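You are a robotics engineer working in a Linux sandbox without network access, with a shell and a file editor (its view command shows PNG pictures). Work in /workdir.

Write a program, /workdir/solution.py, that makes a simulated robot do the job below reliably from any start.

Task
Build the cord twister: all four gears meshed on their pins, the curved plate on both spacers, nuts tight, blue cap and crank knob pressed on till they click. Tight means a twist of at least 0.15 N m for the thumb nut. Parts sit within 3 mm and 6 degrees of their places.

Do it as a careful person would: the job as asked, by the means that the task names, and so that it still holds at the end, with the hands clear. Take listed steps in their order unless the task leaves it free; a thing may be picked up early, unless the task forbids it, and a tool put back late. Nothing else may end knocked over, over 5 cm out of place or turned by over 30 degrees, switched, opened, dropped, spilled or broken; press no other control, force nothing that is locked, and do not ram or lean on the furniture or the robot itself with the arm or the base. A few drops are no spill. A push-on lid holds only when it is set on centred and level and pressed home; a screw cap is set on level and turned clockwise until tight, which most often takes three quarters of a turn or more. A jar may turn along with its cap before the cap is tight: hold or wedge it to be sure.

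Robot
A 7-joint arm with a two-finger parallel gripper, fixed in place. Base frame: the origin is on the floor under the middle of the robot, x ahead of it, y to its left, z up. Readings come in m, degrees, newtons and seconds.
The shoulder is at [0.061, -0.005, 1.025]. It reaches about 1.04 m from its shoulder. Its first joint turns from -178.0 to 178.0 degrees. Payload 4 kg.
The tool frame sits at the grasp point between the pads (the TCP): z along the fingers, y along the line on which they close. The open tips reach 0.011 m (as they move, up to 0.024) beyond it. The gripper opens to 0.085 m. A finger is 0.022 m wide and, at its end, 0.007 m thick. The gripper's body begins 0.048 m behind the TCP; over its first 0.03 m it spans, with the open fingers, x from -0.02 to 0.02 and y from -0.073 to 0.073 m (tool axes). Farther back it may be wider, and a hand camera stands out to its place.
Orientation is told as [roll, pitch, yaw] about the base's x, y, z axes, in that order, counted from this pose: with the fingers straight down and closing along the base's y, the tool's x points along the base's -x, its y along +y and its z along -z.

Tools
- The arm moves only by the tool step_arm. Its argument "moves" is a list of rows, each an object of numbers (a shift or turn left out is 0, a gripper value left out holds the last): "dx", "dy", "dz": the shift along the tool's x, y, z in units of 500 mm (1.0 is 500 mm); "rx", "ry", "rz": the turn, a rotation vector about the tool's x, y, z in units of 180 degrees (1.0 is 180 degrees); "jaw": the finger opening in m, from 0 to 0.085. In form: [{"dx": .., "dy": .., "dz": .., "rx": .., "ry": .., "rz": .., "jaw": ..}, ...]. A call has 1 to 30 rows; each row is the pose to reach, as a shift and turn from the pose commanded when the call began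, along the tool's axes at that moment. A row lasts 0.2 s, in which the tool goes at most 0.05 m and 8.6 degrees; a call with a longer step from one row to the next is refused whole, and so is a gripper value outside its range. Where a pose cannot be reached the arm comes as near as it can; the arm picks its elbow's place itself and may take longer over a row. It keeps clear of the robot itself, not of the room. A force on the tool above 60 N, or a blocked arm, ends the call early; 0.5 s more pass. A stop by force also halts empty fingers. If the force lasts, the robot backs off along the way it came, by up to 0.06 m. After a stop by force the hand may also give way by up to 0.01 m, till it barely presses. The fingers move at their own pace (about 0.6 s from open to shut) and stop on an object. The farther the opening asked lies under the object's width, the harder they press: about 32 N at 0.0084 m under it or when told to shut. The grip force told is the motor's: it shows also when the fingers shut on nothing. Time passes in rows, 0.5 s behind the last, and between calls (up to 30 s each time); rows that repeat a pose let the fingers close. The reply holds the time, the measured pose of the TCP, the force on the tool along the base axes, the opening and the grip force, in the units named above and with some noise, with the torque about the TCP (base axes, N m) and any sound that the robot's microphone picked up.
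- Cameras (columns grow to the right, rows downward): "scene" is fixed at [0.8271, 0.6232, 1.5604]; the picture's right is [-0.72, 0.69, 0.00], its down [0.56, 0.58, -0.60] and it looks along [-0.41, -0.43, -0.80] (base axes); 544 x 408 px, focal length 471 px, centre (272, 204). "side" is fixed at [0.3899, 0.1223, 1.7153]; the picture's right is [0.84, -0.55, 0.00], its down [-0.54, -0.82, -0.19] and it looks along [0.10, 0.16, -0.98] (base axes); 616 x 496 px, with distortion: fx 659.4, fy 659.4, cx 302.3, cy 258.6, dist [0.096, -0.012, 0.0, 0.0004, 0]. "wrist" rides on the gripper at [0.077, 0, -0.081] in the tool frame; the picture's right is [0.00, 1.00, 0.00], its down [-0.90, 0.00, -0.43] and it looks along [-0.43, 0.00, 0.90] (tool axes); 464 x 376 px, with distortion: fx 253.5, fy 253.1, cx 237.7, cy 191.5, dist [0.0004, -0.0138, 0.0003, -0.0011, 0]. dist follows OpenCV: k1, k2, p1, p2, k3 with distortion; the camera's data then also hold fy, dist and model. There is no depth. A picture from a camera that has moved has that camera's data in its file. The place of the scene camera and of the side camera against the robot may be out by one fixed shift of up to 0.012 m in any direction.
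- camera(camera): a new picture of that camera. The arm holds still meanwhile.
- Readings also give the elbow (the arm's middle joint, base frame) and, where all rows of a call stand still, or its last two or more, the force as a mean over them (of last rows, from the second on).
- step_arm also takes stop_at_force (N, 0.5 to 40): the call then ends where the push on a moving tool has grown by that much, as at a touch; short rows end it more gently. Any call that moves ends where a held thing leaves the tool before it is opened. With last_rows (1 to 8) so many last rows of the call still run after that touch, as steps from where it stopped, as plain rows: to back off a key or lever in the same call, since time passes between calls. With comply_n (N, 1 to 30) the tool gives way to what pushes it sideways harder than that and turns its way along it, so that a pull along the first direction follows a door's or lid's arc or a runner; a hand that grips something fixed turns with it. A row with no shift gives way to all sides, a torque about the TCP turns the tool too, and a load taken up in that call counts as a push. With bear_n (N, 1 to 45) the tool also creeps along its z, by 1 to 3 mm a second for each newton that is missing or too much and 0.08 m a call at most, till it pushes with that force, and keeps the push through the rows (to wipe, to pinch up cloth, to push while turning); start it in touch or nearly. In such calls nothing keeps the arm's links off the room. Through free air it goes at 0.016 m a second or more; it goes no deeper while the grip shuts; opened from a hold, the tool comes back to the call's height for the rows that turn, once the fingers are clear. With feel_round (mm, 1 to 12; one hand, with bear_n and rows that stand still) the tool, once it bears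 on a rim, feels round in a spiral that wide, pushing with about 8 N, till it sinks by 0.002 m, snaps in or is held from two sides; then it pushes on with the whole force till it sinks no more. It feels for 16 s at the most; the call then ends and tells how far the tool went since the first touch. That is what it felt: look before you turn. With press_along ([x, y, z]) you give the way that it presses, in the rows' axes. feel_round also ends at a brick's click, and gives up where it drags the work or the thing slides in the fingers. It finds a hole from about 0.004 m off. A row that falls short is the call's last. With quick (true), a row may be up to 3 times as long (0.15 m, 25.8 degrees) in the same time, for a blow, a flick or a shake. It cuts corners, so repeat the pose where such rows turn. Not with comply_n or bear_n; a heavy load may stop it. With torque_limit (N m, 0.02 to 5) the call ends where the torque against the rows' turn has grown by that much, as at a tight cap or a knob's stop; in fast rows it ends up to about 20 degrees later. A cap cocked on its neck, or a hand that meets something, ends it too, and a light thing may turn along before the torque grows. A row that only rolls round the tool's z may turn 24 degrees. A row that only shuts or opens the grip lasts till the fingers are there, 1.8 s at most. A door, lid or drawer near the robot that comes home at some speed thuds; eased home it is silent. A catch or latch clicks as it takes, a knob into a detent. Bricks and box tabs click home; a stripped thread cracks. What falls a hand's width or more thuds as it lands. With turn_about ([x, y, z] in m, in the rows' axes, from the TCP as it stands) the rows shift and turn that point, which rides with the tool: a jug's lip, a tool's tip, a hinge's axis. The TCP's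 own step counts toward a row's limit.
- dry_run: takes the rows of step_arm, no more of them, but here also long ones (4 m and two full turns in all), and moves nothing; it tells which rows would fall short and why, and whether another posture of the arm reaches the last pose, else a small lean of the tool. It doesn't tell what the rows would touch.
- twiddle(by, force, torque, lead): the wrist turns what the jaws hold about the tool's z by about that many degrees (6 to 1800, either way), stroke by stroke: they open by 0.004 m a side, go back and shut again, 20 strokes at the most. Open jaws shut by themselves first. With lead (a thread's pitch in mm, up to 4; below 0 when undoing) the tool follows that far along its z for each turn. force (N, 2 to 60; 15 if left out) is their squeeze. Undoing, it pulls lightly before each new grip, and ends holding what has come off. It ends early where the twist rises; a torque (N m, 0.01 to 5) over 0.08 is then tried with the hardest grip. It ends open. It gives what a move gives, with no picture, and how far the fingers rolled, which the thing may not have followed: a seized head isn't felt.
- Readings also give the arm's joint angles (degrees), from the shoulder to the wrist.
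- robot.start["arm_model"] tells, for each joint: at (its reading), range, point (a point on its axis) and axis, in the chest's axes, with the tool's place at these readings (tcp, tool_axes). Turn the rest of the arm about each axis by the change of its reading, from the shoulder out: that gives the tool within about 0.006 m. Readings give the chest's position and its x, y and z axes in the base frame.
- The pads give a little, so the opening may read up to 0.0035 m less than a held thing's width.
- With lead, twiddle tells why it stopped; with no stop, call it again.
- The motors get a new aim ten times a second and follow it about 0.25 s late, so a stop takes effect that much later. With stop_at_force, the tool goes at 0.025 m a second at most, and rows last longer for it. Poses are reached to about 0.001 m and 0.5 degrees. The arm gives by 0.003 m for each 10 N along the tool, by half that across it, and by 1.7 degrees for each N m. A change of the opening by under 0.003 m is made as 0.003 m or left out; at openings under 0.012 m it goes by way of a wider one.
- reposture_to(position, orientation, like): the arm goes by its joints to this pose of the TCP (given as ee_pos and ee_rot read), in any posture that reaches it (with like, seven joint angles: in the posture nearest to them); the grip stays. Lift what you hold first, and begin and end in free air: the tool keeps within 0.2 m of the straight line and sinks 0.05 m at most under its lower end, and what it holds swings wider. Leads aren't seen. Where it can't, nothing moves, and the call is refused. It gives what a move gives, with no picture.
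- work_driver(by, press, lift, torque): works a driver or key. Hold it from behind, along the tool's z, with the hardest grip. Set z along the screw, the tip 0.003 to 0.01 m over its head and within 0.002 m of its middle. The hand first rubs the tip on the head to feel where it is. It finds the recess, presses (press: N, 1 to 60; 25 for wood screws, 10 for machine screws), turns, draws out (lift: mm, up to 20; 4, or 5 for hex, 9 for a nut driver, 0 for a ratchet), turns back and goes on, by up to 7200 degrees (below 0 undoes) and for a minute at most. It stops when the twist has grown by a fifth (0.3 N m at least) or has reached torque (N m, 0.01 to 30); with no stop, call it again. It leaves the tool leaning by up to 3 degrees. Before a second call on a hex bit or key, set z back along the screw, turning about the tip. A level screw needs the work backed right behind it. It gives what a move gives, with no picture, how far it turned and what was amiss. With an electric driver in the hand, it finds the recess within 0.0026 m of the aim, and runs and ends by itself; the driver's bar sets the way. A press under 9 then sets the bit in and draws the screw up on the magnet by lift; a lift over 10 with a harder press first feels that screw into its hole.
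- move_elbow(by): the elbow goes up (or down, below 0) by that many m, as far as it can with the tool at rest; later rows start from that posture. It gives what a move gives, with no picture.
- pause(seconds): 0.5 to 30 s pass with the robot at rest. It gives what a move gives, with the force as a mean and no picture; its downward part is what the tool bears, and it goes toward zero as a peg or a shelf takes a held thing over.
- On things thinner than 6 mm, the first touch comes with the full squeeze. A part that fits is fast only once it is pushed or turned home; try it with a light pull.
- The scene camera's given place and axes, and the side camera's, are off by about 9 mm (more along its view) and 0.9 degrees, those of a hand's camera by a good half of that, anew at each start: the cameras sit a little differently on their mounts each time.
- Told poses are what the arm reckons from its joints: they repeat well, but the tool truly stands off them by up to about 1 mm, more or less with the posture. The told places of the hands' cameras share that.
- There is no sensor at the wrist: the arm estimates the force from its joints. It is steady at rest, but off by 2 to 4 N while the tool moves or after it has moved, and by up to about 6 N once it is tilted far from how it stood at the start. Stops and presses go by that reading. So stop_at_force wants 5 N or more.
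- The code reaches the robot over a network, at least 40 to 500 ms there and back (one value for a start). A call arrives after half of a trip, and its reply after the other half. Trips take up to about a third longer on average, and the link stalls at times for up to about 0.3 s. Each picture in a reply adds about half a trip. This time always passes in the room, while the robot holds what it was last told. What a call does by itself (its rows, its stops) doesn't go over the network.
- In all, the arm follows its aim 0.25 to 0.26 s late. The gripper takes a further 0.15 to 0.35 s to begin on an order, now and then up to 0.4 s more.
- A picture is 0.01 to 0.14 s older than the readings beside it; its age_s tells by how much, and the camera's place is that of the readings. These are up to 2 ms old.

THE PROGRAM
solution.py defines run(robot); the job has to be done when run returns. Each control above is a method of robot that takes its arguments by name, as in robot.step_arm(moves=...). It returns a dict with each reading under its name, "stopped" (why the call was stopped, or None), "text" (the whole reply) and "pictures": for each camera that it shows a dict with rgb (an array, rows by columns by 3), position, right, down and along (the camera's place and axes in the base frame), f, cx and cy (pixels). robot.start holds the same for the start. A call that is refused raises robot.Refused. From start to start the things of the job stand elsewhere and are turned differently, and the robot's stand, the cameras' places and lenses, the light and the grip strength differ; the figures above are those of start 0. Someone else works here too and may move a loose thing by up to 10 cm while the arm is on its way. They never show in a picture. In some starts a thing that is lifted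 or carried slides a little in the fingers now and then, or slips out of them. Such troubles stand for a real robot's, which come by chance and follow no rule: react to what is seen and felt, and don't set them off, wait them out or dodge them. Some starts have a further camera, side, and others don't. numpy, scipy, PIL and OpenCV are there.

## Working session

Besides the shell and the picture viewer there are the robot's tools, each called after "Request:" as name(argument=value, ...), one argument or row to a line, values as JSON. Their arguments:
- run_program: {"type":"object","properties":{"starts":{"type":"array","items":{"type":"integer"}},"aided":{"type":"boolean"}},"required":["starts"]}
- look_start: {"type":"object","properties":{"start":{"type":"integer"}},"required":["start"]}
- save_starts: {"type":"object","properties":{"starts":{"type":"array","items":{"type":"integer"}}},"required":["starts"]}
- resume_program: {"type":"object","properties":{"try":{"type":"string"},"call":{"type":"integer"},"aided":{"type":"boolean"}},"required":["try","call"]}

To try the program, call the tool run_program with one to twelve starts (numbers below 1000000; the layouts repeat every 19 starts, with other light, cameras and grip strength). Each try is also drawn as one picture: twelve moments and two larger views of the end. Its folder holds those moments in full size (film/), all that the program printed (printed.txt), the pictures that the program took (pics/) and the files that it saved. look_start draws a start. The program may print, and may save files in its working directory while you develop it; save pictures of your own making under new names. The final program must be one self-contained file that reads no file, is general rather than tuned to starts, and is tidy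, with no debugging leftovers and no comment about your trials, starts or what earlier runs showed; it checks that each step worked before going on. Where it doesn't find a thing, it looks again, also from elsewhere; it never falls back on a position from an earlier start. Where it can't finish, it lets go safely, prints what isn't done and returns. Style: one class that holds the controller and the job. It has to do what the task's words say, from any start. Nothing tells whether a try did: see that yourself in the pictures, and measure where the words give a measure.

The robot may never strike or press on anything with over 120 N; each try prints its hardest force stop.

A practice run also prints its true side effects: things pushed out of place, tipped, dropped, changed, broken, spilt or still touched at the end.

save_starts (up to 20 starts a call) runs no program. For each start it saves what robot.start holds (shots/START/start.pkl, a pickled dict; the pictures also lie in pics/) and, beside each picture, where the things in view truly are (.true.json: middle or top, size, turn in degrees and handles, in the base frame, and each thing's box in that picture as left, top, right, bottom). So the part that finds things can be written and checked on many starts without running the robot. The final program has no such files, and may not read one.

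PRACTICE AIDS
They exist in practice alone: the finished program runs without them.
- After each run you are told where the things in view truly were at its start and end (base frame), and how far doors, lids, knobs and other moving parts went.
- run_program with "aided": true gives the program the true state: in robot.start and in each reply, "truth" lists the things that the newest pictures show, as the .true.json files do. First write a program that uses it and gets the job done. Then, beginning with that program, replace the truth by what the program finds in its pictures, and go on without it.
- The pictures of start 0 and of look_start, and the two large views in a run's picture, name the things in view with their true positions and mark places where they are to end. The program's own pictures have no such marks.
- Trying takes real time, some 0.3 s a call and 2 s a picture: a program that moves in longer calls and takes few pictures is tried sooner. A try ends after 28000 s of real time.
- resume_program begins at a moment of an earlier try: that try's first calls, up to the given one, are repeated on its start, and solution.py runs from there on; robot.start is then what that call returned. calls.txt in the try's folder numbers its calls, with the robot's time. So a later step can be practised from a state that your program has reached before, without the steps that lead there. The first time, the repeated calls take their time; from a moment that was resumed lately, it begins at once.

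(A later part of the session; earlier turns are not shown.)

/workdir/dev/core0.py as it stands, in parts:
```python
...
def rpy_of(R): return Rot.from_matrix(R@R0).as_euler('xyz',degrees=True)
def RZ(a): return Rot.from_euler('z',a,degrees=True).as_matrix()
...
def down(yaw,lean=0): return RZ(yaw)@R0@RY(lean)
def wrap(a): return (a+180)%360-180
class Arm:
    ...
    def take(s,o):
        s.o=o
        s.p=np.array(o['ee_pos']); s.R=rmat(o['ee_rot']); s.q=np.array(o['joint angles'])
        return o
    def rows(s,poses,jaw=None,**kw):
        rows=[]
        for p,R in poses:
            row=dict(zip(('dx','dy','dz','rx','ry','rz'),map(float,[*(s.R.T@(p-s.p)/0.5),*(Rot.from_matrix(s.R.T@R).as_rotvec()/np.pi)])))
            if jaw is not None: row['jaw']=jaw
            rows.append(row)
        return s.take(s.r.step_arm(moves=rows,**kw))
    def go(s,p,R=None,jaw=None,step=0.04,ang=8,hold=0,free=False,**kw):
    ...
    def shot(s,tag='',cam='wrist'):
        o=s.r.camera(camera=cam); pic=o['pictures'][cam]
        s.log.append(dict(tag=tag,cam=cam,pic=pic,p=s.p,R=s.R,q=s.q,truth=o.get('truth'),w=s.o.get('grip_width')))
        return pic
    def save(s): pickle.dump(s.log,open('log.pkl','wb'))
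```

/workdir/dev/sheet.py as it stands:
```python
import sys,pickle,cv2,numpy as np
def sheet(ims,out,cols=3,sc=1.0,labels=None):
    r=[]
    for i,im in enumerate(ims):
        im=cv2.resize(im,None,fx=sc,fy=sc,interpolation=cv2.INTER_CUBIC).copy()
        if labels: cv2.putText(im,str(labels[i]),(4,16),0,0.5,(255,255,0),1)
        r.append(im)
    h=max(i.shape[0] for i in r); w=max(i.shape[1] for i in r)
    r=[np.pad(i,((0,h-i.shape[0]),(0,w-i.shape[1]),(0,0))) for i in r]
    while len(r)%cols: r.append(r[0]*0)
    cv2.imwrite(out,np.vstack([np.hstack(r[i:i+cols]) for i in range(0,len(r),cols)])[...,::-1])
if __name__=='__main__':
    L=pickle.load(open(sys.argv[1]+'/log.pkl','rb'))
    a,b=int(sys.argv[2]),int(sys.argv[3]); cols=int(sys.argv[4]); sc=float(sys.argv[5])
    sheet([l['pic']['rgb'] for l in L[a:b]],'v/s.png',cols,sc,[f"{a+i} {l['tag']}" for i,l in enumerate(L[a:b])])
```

View /workdir/v/s.png

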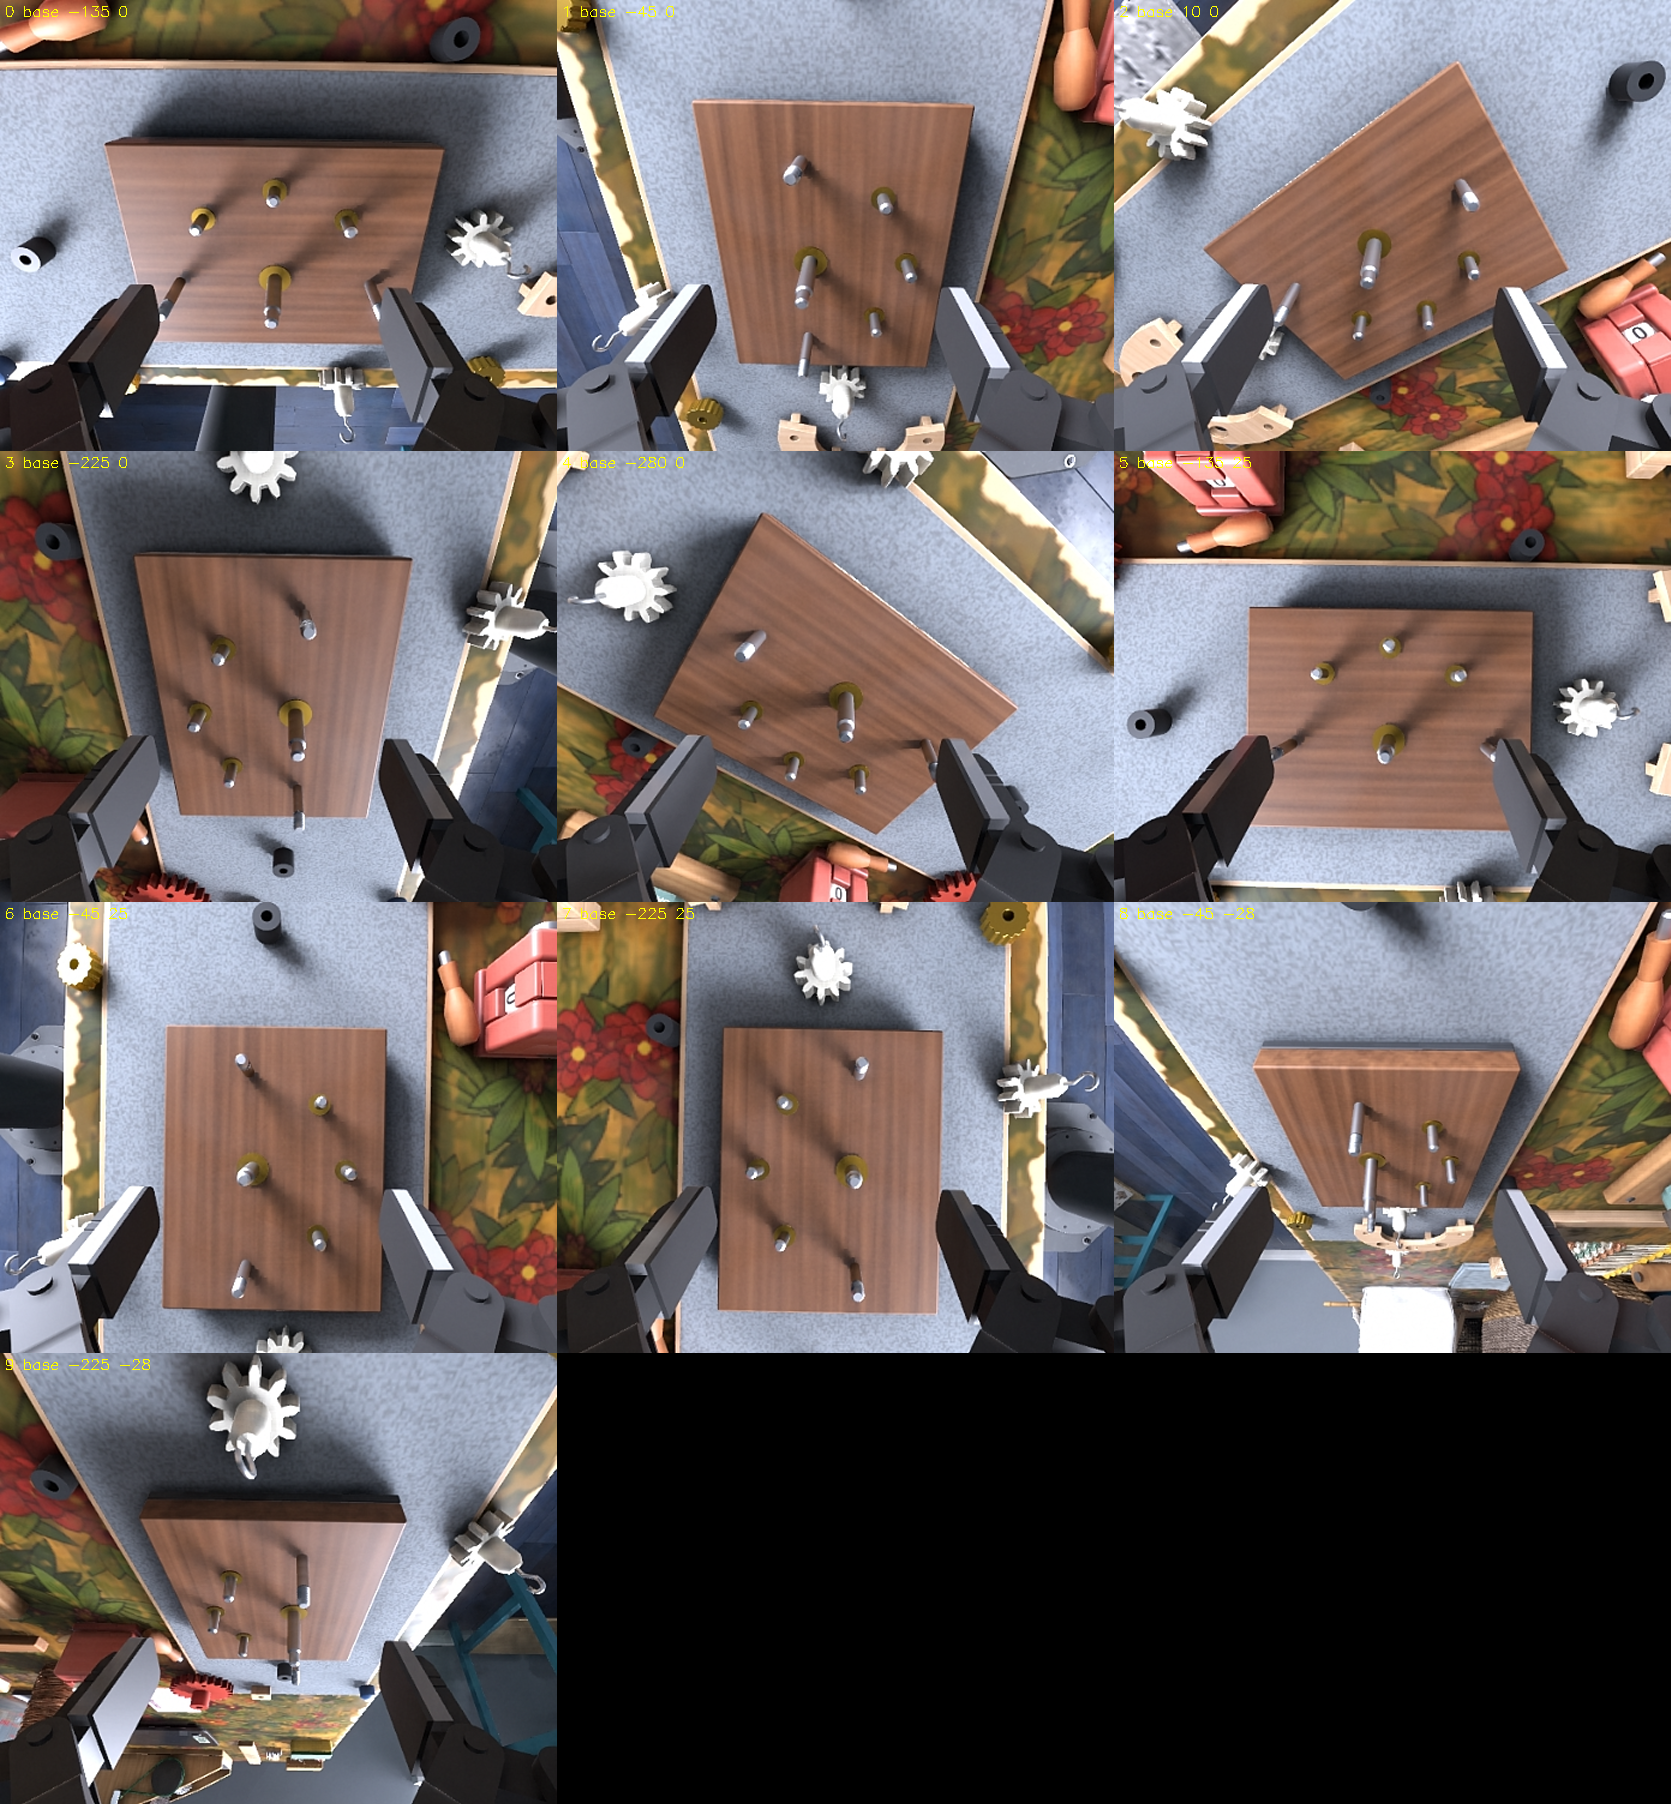

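```bash
cd /workdir; head -16 runs/004_start0/printed.txt; ls -l --time-style=full-iso runs/004_start0/pics/*.png | awk '{print $7,$9}' | sed -n '1,14p;40,50p'; ls -l --time-style=full-iso runs/004_start0/; sed -n 1,25p runs/004_start0/calls.txt | tr '\n' ';'; ps aux | head -20
```

```text
base -135 0 [-0.0002  0.0006  0.0009] [0.0, -0.2, -135.1] [30.4, 53.5, -20.6, 62.9, 18.0, 66.6, -5.5]
base -45 0 [-0.0003 -0.0002 -0.0008] [-0.2, 0.0, -44.9] [23.1, 56.2, -39.3, 66.2, 34.4, 68.9, 73.5]
base 10 0 [-0.0002  0.0007  0.    ] [0.0, 0.0, 9.9] [18.1, 58.8, -50.4, 68.4, 44.0, 71.5, 122.7]
base -225 0 [ 0.0001 -0.0001  0.0001] [0.2, 0.0, 135.0] [38.6, 50.3, 0.6, 66.4, -0.5, 63.5, -82.9]
base -280 0 [ 0.0006 -0.0001  0.    ] [-0.2, 0.0, 80.1] [44.8, 49.1, 12.4, 69.7, -10.4, 62.2, -131.7]
base -135 25 [ 0.0002 -0.     -0.0002] [-0.4, 24.9, -135.2] [24.9, 38.8, -19.1, 101.0, 27.2, 18.6, -16.6]
base -45 25 [-0.0002  0.0005 -0.0003] [0.2, 24.8, -44.9] [5.7, 68.1, -59.2, 58.5, 29.2, 75.0, 86.9]
base -225 25 [-0.0004 -0.0005 -0.0002] [0.3, 25.0, 135.3] [53.3, 52.4, 0.9, 67.4, 26.4, 66.4, -109.6]
base -45 -28 [-0.0007  0.0004  0.0003] [0.3, -28.1, -45.3] [46.2, 58.3, -31.1, 62.9, 52.8, 82.1, 51.5]
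base -225 -28 [-0.0005  0.0004  0.0004] [0.0, -27.9, 135.1] [13.9, 61.5, -18.8, 50.3, -9.7, 80.0, -66.9]
red -10 0 [0.0009 0.0003 0.0006] [0.0, 0.2, -10.2] [51.3, 75.4, -39.8, 23.1, 38.1, 86.6, 104.0]
red 120 0 [-0.0004  0.0003  0.0001] [0.0, 0.3, 120.1] [61.7, 72.3, 22.5, 24.7, -21.2, 84.9, -112.4]
red -10 -25 [ 0.0007 -0.0004  0.0006] [-0.1, -24.6, -10.1] [71.7, 63.4, 4.3, 48.4, 22.5, 65.7, 91.1]
red 120 25 [-0.0006 -0.0002 -0.0001] [22.5, -4.7, -109.8] [69.6, 78.7, 17.1, 12.5, 6.0, 92.1, 5.4]
hook 0 0 [ 0.0004 -0.0012 -0.001 ] [-0.1, 0.1, -0.1] [7.8, 68.6, -27.3, 35.1, 25.7, 80.0, 156.5]
hook 100 0 [-0.     -0.0002 -0.0003] [-0.1, -0.1, 100.1] [13.8, 67.7, 0.8, 32.4, -0.9, 79.7, -93.2]
00:00:00.000000000 runs/004_start0/pics/000_scene.png
00:00:00.000000000 runs/004_start0/pics/000_side.png
00:00:00.000000000 runs/004_start0/pics/000_wrist.png
00:00:00.000000000 runs/004_start0/pics/006_wrist.png
00:00:00.000000000 runs/004_start0/pics/011_wrist.png
00:00:00.000000000 runs/004_start0/pics/016_wrist.png
00:00:00.000000000 runs/004_start0/pics/022_wrist.png
00:00:00.000000000 runs/004_start0/pics/027_wrist.png
00:00:00.000000000 runs/004_start0/pics/032_wrist.png
00:00:00.000000000 runs/004_start0/pics/037_wrist.png
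00:00:00.000000000 runs/004_start0/pics/042_wrist.png
00:00:00.000000000 runs/004_start0/pics/047_wrist.png
00:00:00.000000000 runs/004_start0/pics/052_wrist.png
00:00:00.000000000 runs/004_start0/pics/057_wrist.png
00:00:00.000000000 runs/004_start0/pics/204_wrist.png
00:00:00.000000000 runs/004_start0/pics/209_wrist.png
00:00:00.000000000 runs/004_start0/pics/210_scene.png
00:00:00.000000000 runs/004_start0/pics/211_side.png
total 22776
-rw-r--r-- 1 agent agent     3500 1970-01-01 00:00:00.000000000 +0000 calls.txt
drwxr-xr-x 2 agent agent     4096 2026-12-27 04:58:04.219979917 +0000 film
-rw-r--r-- 1 agent agent  1698127 1970-01-01 00:00:00.000000000 +0000 film.png
-rw-r--r-- 1 agent agent 21601100 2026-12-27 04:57:21.711978363 +0000 log.pkl
drwxr-xr-x 2 agent agent     4096 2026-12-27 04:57:18.117935511 +0000 pics
-rw-r--r-- 1 agent agent     3822 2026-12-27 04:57:12.799146308 +0000 printed.txt
-rw-r--r-- 1 agent agent     3626 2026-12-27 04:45:54.156187638 +0000 solution.py
1 6.5 s step_arm;2 7.5 s step_arm;3 9.1 s step_arm;4 10.6 s step_arm;5 10.9 s camera;6 12.2 s step_arm;7 15.4 s step_arm;8 16.9 s step_arm;9 17.2 s camera;10 18.7 s step_arm;11 20.9 s step_arm;12 22.4 s step_arm;13 22.7 s camera;14 24.1 s step_arm;15 31.0 s step_arm;16 32.5 s step_arm;17 33.0 s camera;18 34.4 s step_arm;19 36.6 s step_arm;20 38.0 s step_arm;21 38.4 s camera;22 39.9 s step_arm;23 44.6 s step_arm;24 46.1 s step_arm;25 46.4 s camera;USER       PID %CPU %MEM    VSZ   RSS TTY      STAT START   TIME COMMAND
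root         1  0.2  0.3  66392 14304 ?        S<Ll 04:33   0:04 /process_api --firecracker-init --addr 0.0.0.0:2024 --max-ws-buffer-size 32768 --block-local-connections --log-vsock-port 5002 --control-vsock-port 5001 --listen-vsock-port 2024 --tcp-readiness-only --auth-required
root         2  0.0  0.0      0     0 ?        S    04:33   0:00 [kthreadd]
root         3  0.0  0.0      0     0 ?        S    04:33   0:00 [pool_workqueue_release]
root         4  0.0  0.0      0     0 ?        I<   04:33   0:00 [kworker/R-rcu_gp]
root         5  0.0  0.0      0     0 ?        I<   04:33   0:00 [kworker/R-sync_wq]
root         6  0.0  0.0      0     0 ?        I<   04:33   0:00 [kworker/R-kvfree_rcu_reclaim]
root         7  0.0  0.0      0     0 ?        I<   04:33   0:00 [kworker/R-slub_flushwq]
root         8  0.0  0.0      0     0 ?        I<   04:33   0:00 [kworker/R-netns]
root        10  0.0  0.0      0     0 ?        I<   04:33   0:00 [kworker/0:0H-kblockd]
root        12  0.0  0.0      0     0 ?        I    04:33   0:00 [kworker/u8:0-ext4-rsv-conversion]
root        13  0.0  0.0      0     0 ?        I<   04:33   0:00 [kworker/R-mm_percpu_wq]
root        14  0.0  0.0      0     0 ?        S    04:33   0:00 [ksoftirqd/0]
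root        15  0.0  0.0      0     0 ?        I    04:33   0:00 [rcu_preempt]
root        16  0.0  0.0      0     0 ?        S    04:33   0:00 [rcu_exp_par_gp_kthread_worker/0]
root        17  0.0  0.0      0     0 ?        S    04:33   0:00 [rcu_exp_gp_kthread_worker]
root        18  0.0  0.0      0     0 ?        S    04:33   0:00 [migration/0]
root        19  0.0  0.0      0     0 ?        I<   04:33   0:00 [kworker/R-vmap_drain]
root        20  0.0  0.0      0     0 ?        I<   04:33   0:00 [kworker/R-vmap_drain_helpers]
root        21  0.0  0.0      0     0 ?        S    04:33   0:00 [cpuhp/0]
```

```bash
cd /workdir; cat > dev/crop1.py <<'E'
import sys; sys.path.insert(0,'dev')
from sheet import *
L=pickle.load(open('runs/004_start0/log.pkl','rb'))
def crops(idx,out,h=60,sc=3.4):
    ims=[]
    for i in idx:
        im=L[i]['pic']['rgb']; ims.append(im[228-h:228+h,237-h:237+h])
    sheet(ims,out,4,sc,[L[i]['tag'] for i in idx])
crops(list(range(14,30)),'v/s.png')
sheet([L[i]['pic']['rgb'] for i in [10,12,13,30,31,32,33,34,35,36,38,39]],'v/s2.png',4,0.9)
E
python3 dev/crop1.py
```

```text
(no output)
```

View /workdir/v/s.png

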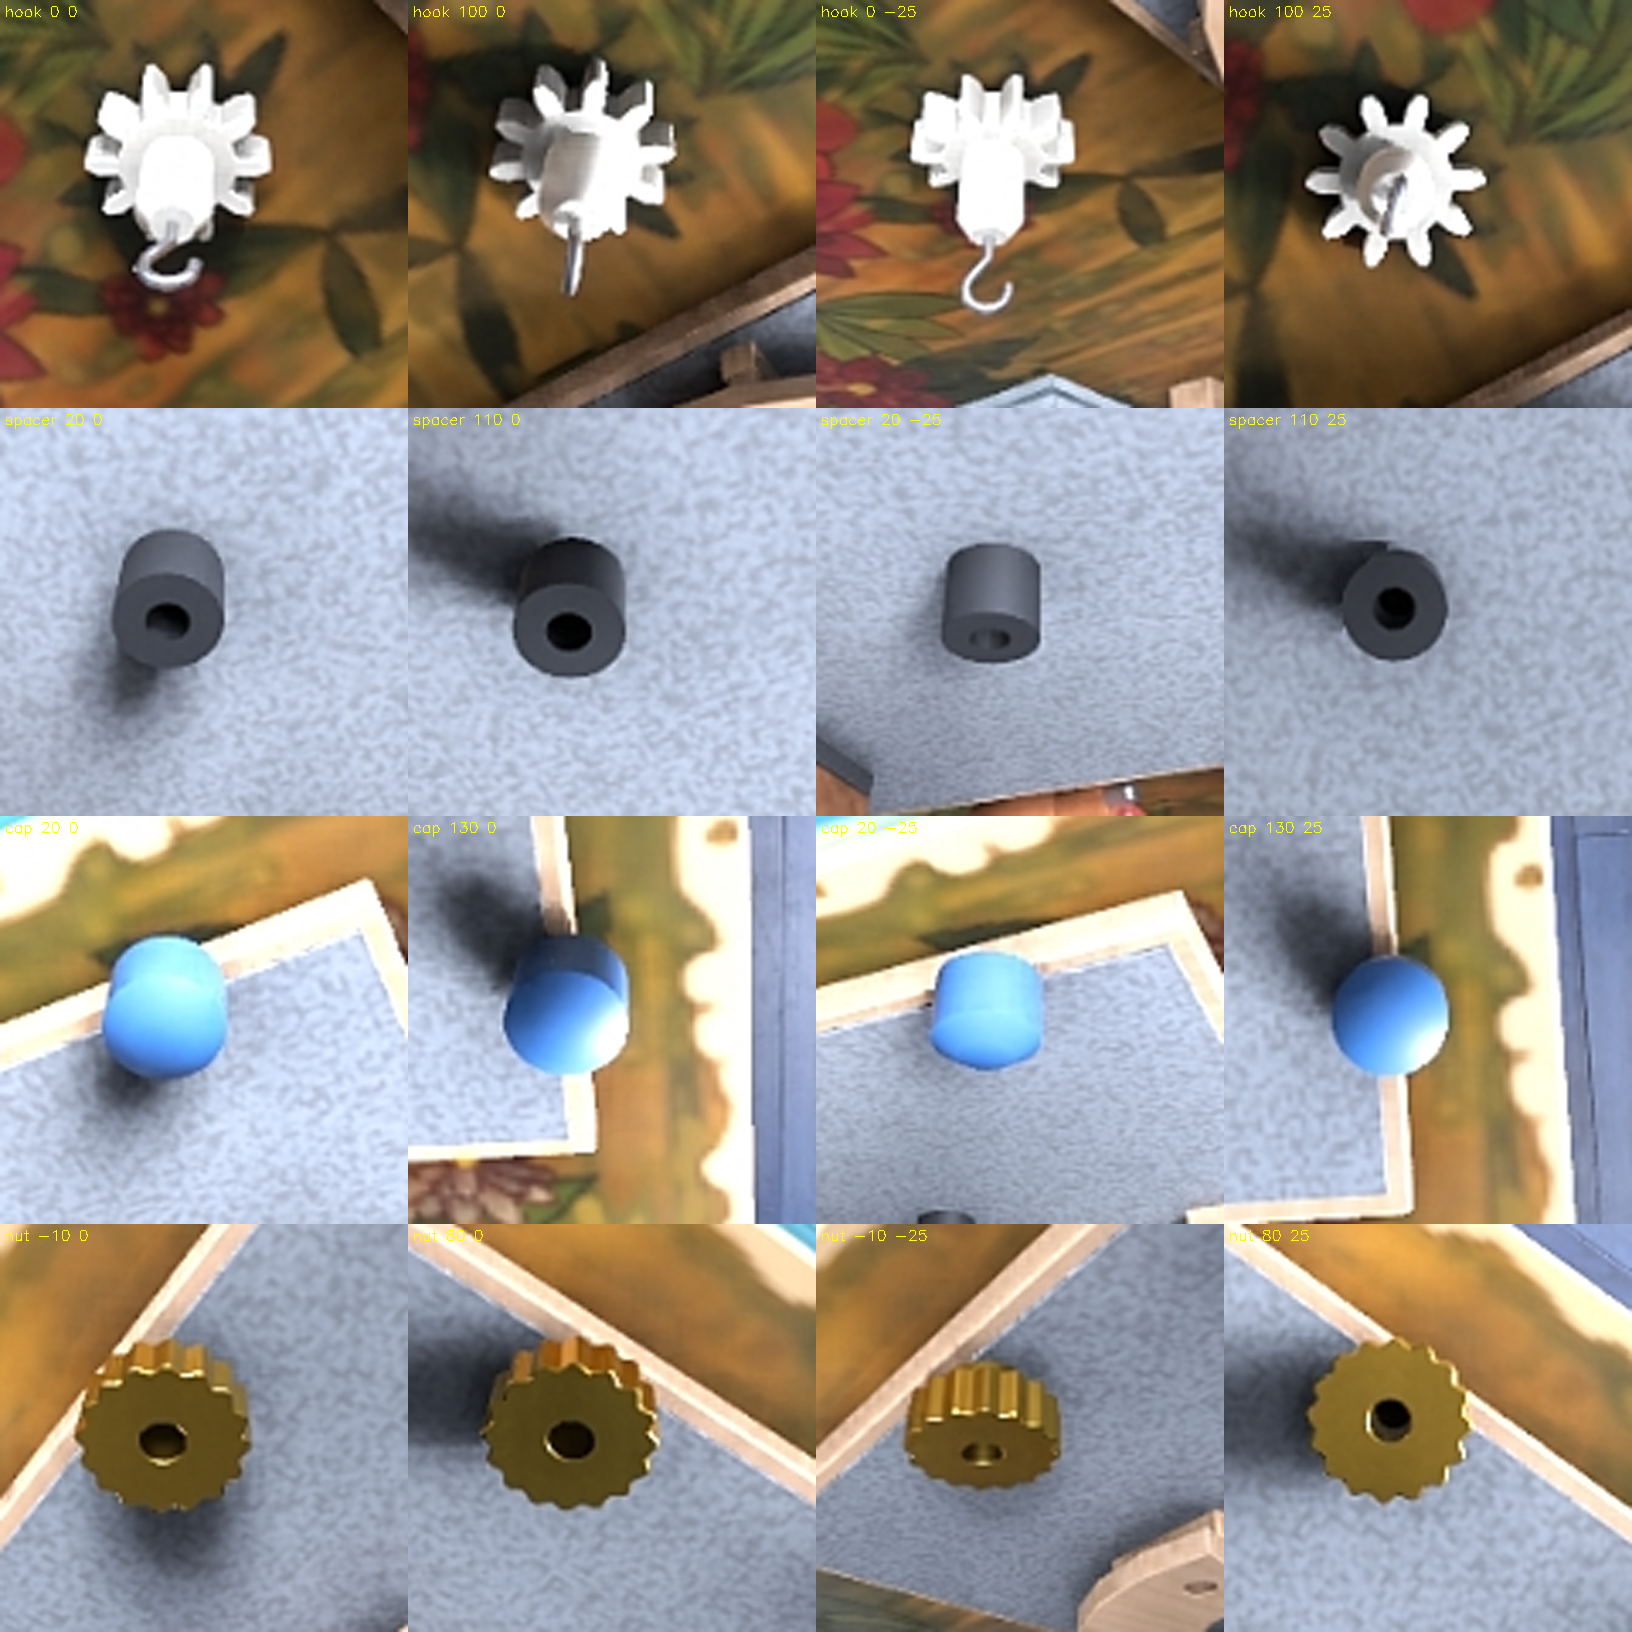

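View /workdir/v/s2.png

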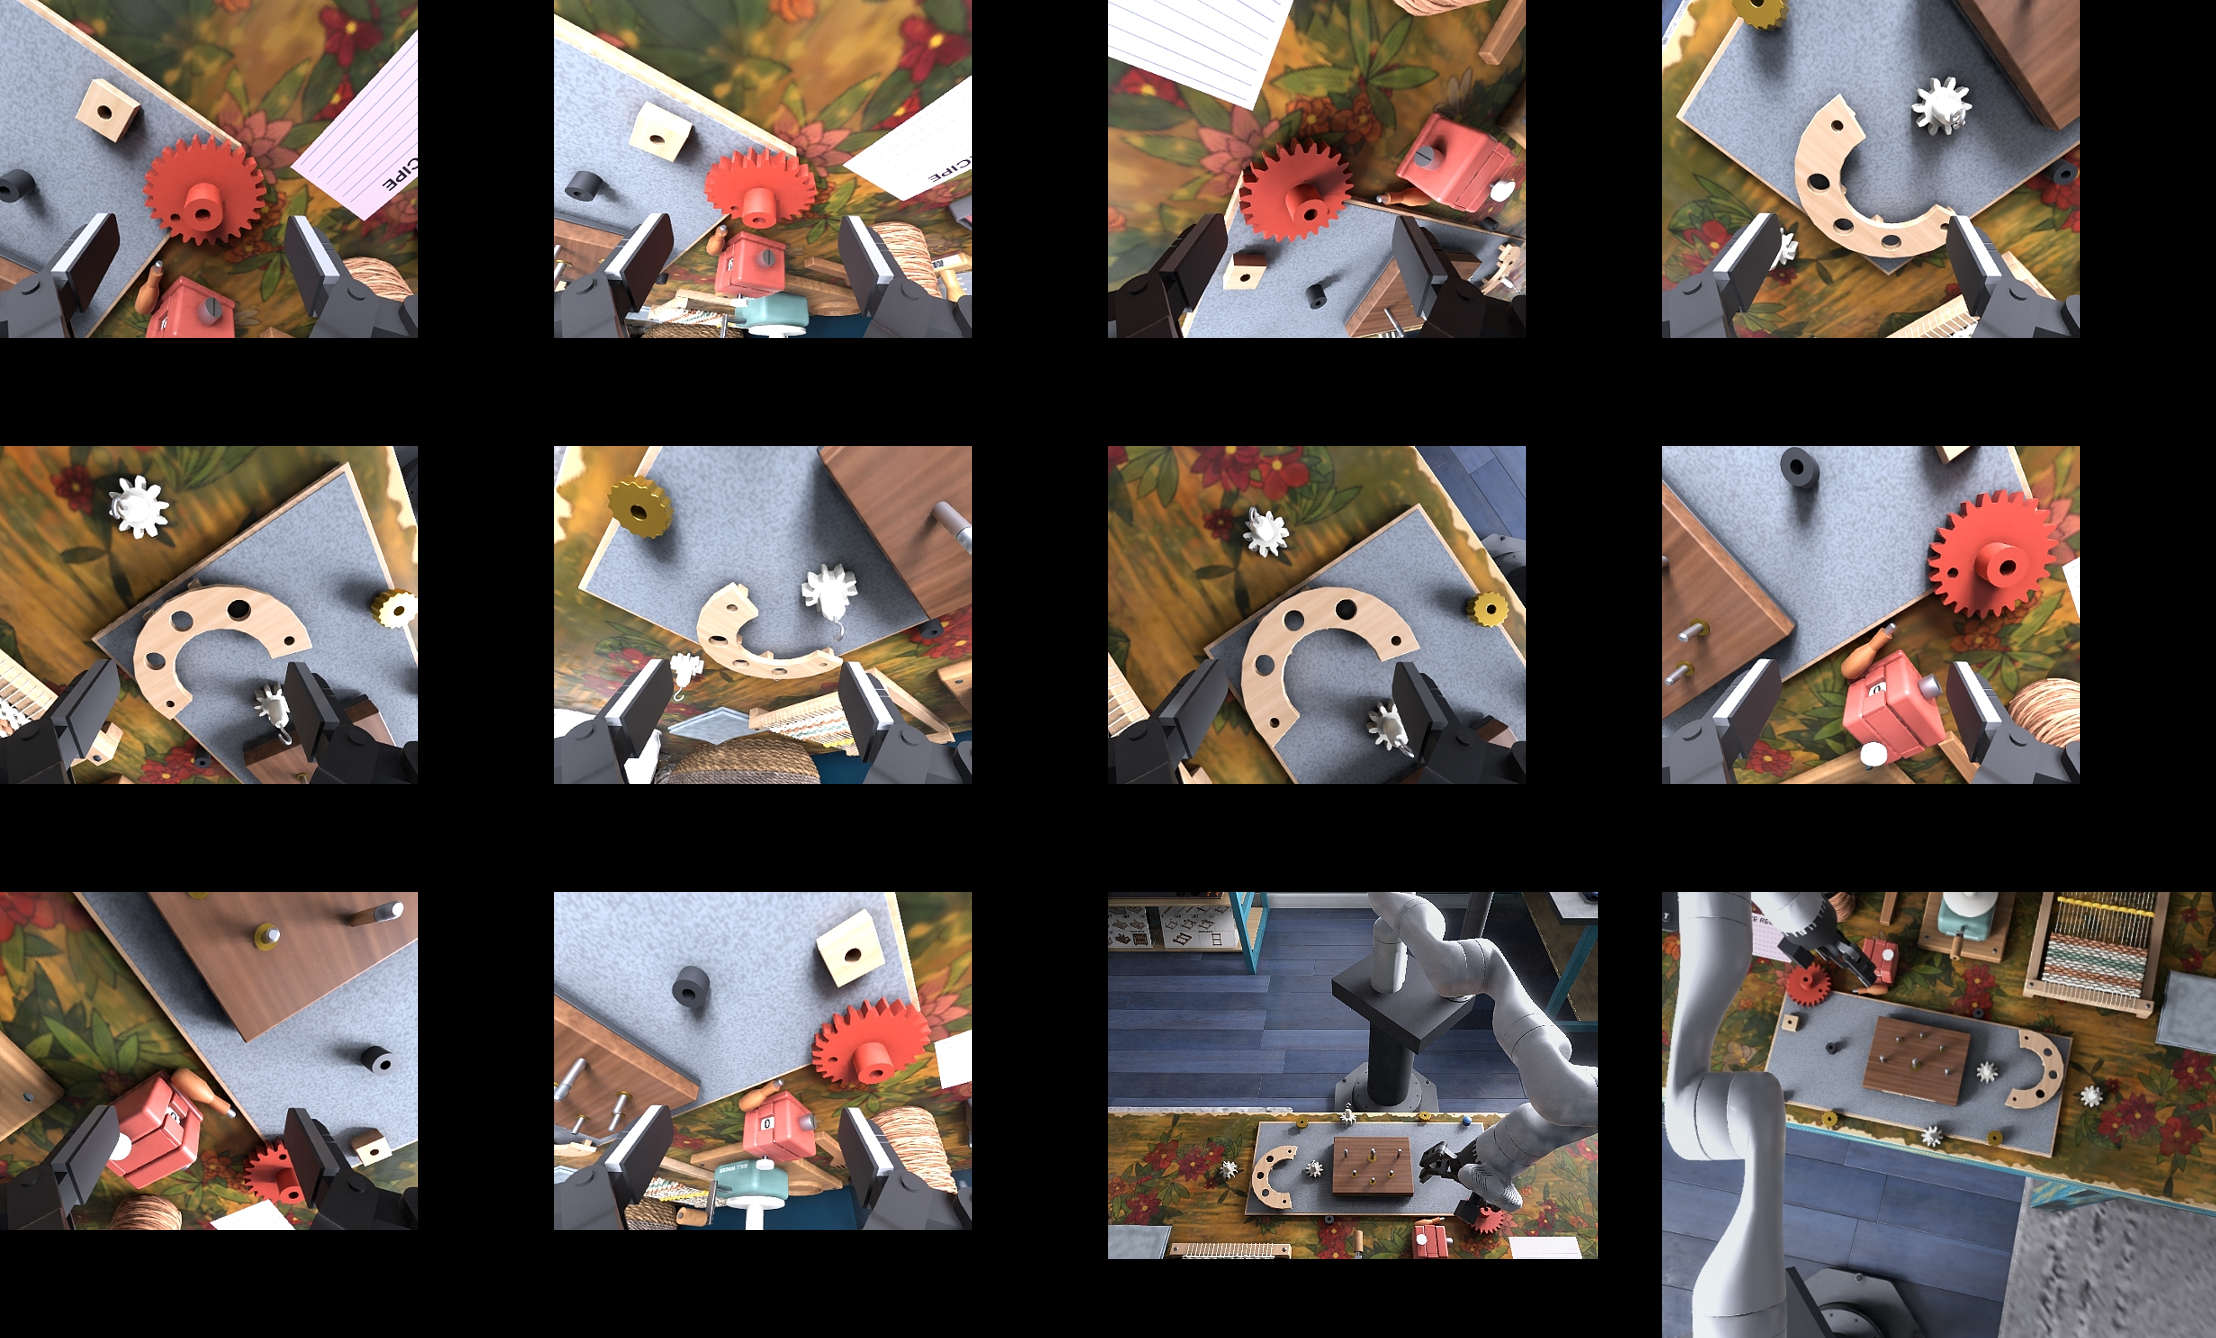

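```bash
cd /workdir; cat dev/core0.py > solution.py; cat >> solution.py <<'E'
def run(robot):
    a=Arm(robot); T=robot.start['truth']; t0=time.time()
    pl=[t for t in T if 'plate' in t['name']][0]; ang=pl['yaw']+90
    U=RZ(ang); c=np.array(pl['centre'])-U@[0.2,0.03,0]; c[2]=0.75
    def rep(p,R):
        az=np.degrees(np.arctan2(p[1],p[0]-.06)); yaw=np.degrees(np.arctan2(R[1,1],R[0,1]))-90
        t=a.o['t']
        try: a.take(robot.reposture_to(position=[float(x) for x in p],orientation=[float(x) for x in rpy_of(R)],like=[az,45,0,70,0,65,float(wrap(180+yaw-az))]))
        except robot.Refused as e: print('refused',e); a.go(p,R,free=True)
        print('rep',round(a.o['t']-t,1),a.o['joint angles'],np.round(a.p-p,4))
    R=down(ang-90,18); cam=R@np.array([0.077,0,-0.081])
    us=np.linspace(-.32,.32,8)
    if (a.p-c)@U[:,0]>0: us=us[::-1]
    for i,u in enumerate(us):
        p=c+U@[u,(-0.04,0.06)[i%2],0.27]-cam
        if i==0: rep(p,R)
        else: a.go(p,R,step=0.048)
        a.shot('survey')
    print('survey',a.o['t'],time.time()-t0)
    b=np.array([t for t in T if 'base' in t['name']][0]['centre'])
    for dy,lean in((0,0),(100,10),(-100,10)):
        R=down(ang-90+dy,lean); p=b+[0,0,0.085]+R[:,0]*[1,1,0]*(-0.02)
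        if dy==0: a.go(p,R,step=0.048)
        elif dy==100: rep(p,R)
        else:
            t=a.o['t']; a.go(p,R,free=True,ang=24,quick=True,hold=1); print('quick',a.o['t']-t,a.o['joint angles'])
        a.shot('base')
    for w in (0.05,0.02,0.0):
        t=a.o['t']; a.rows([(a.p,a.R)],jaw=w); print('jaw',w,a.o['t']-t,a.o['grip_width'],a.o['gripper_force']); a.shot('jaw')
    a.go(a.p,down(ang-90),free=True,ang=24,quick=True,jaw=0.085)
    todo=[t for t in T if t.get('tilt',0)>5]
    todo.sort(key=lambda t:np.dot(t['centre'],U[:,0]))
    for t in todo:
        q=np.array(t['centre']); az=np.degrees(np.arctan2(q[1],q[0]-.06))
        R=down(az+180,8); out=RZ(az)[:,0]
        p=np.array([q[0],q[1],0.85])-out*0.015
        a.go(p,R,free=True,step=0.048); a.shot(t['name']+' A')
        a.go(p-out*0.085,R,step=0.048); a.shot(t['name']+' B')
    print('end',a.o['t'],time.time()-t0,t0)
    a.log.append(dict(tag='truth',truth=T)); a.save()
E
```

```text
(no output)
```

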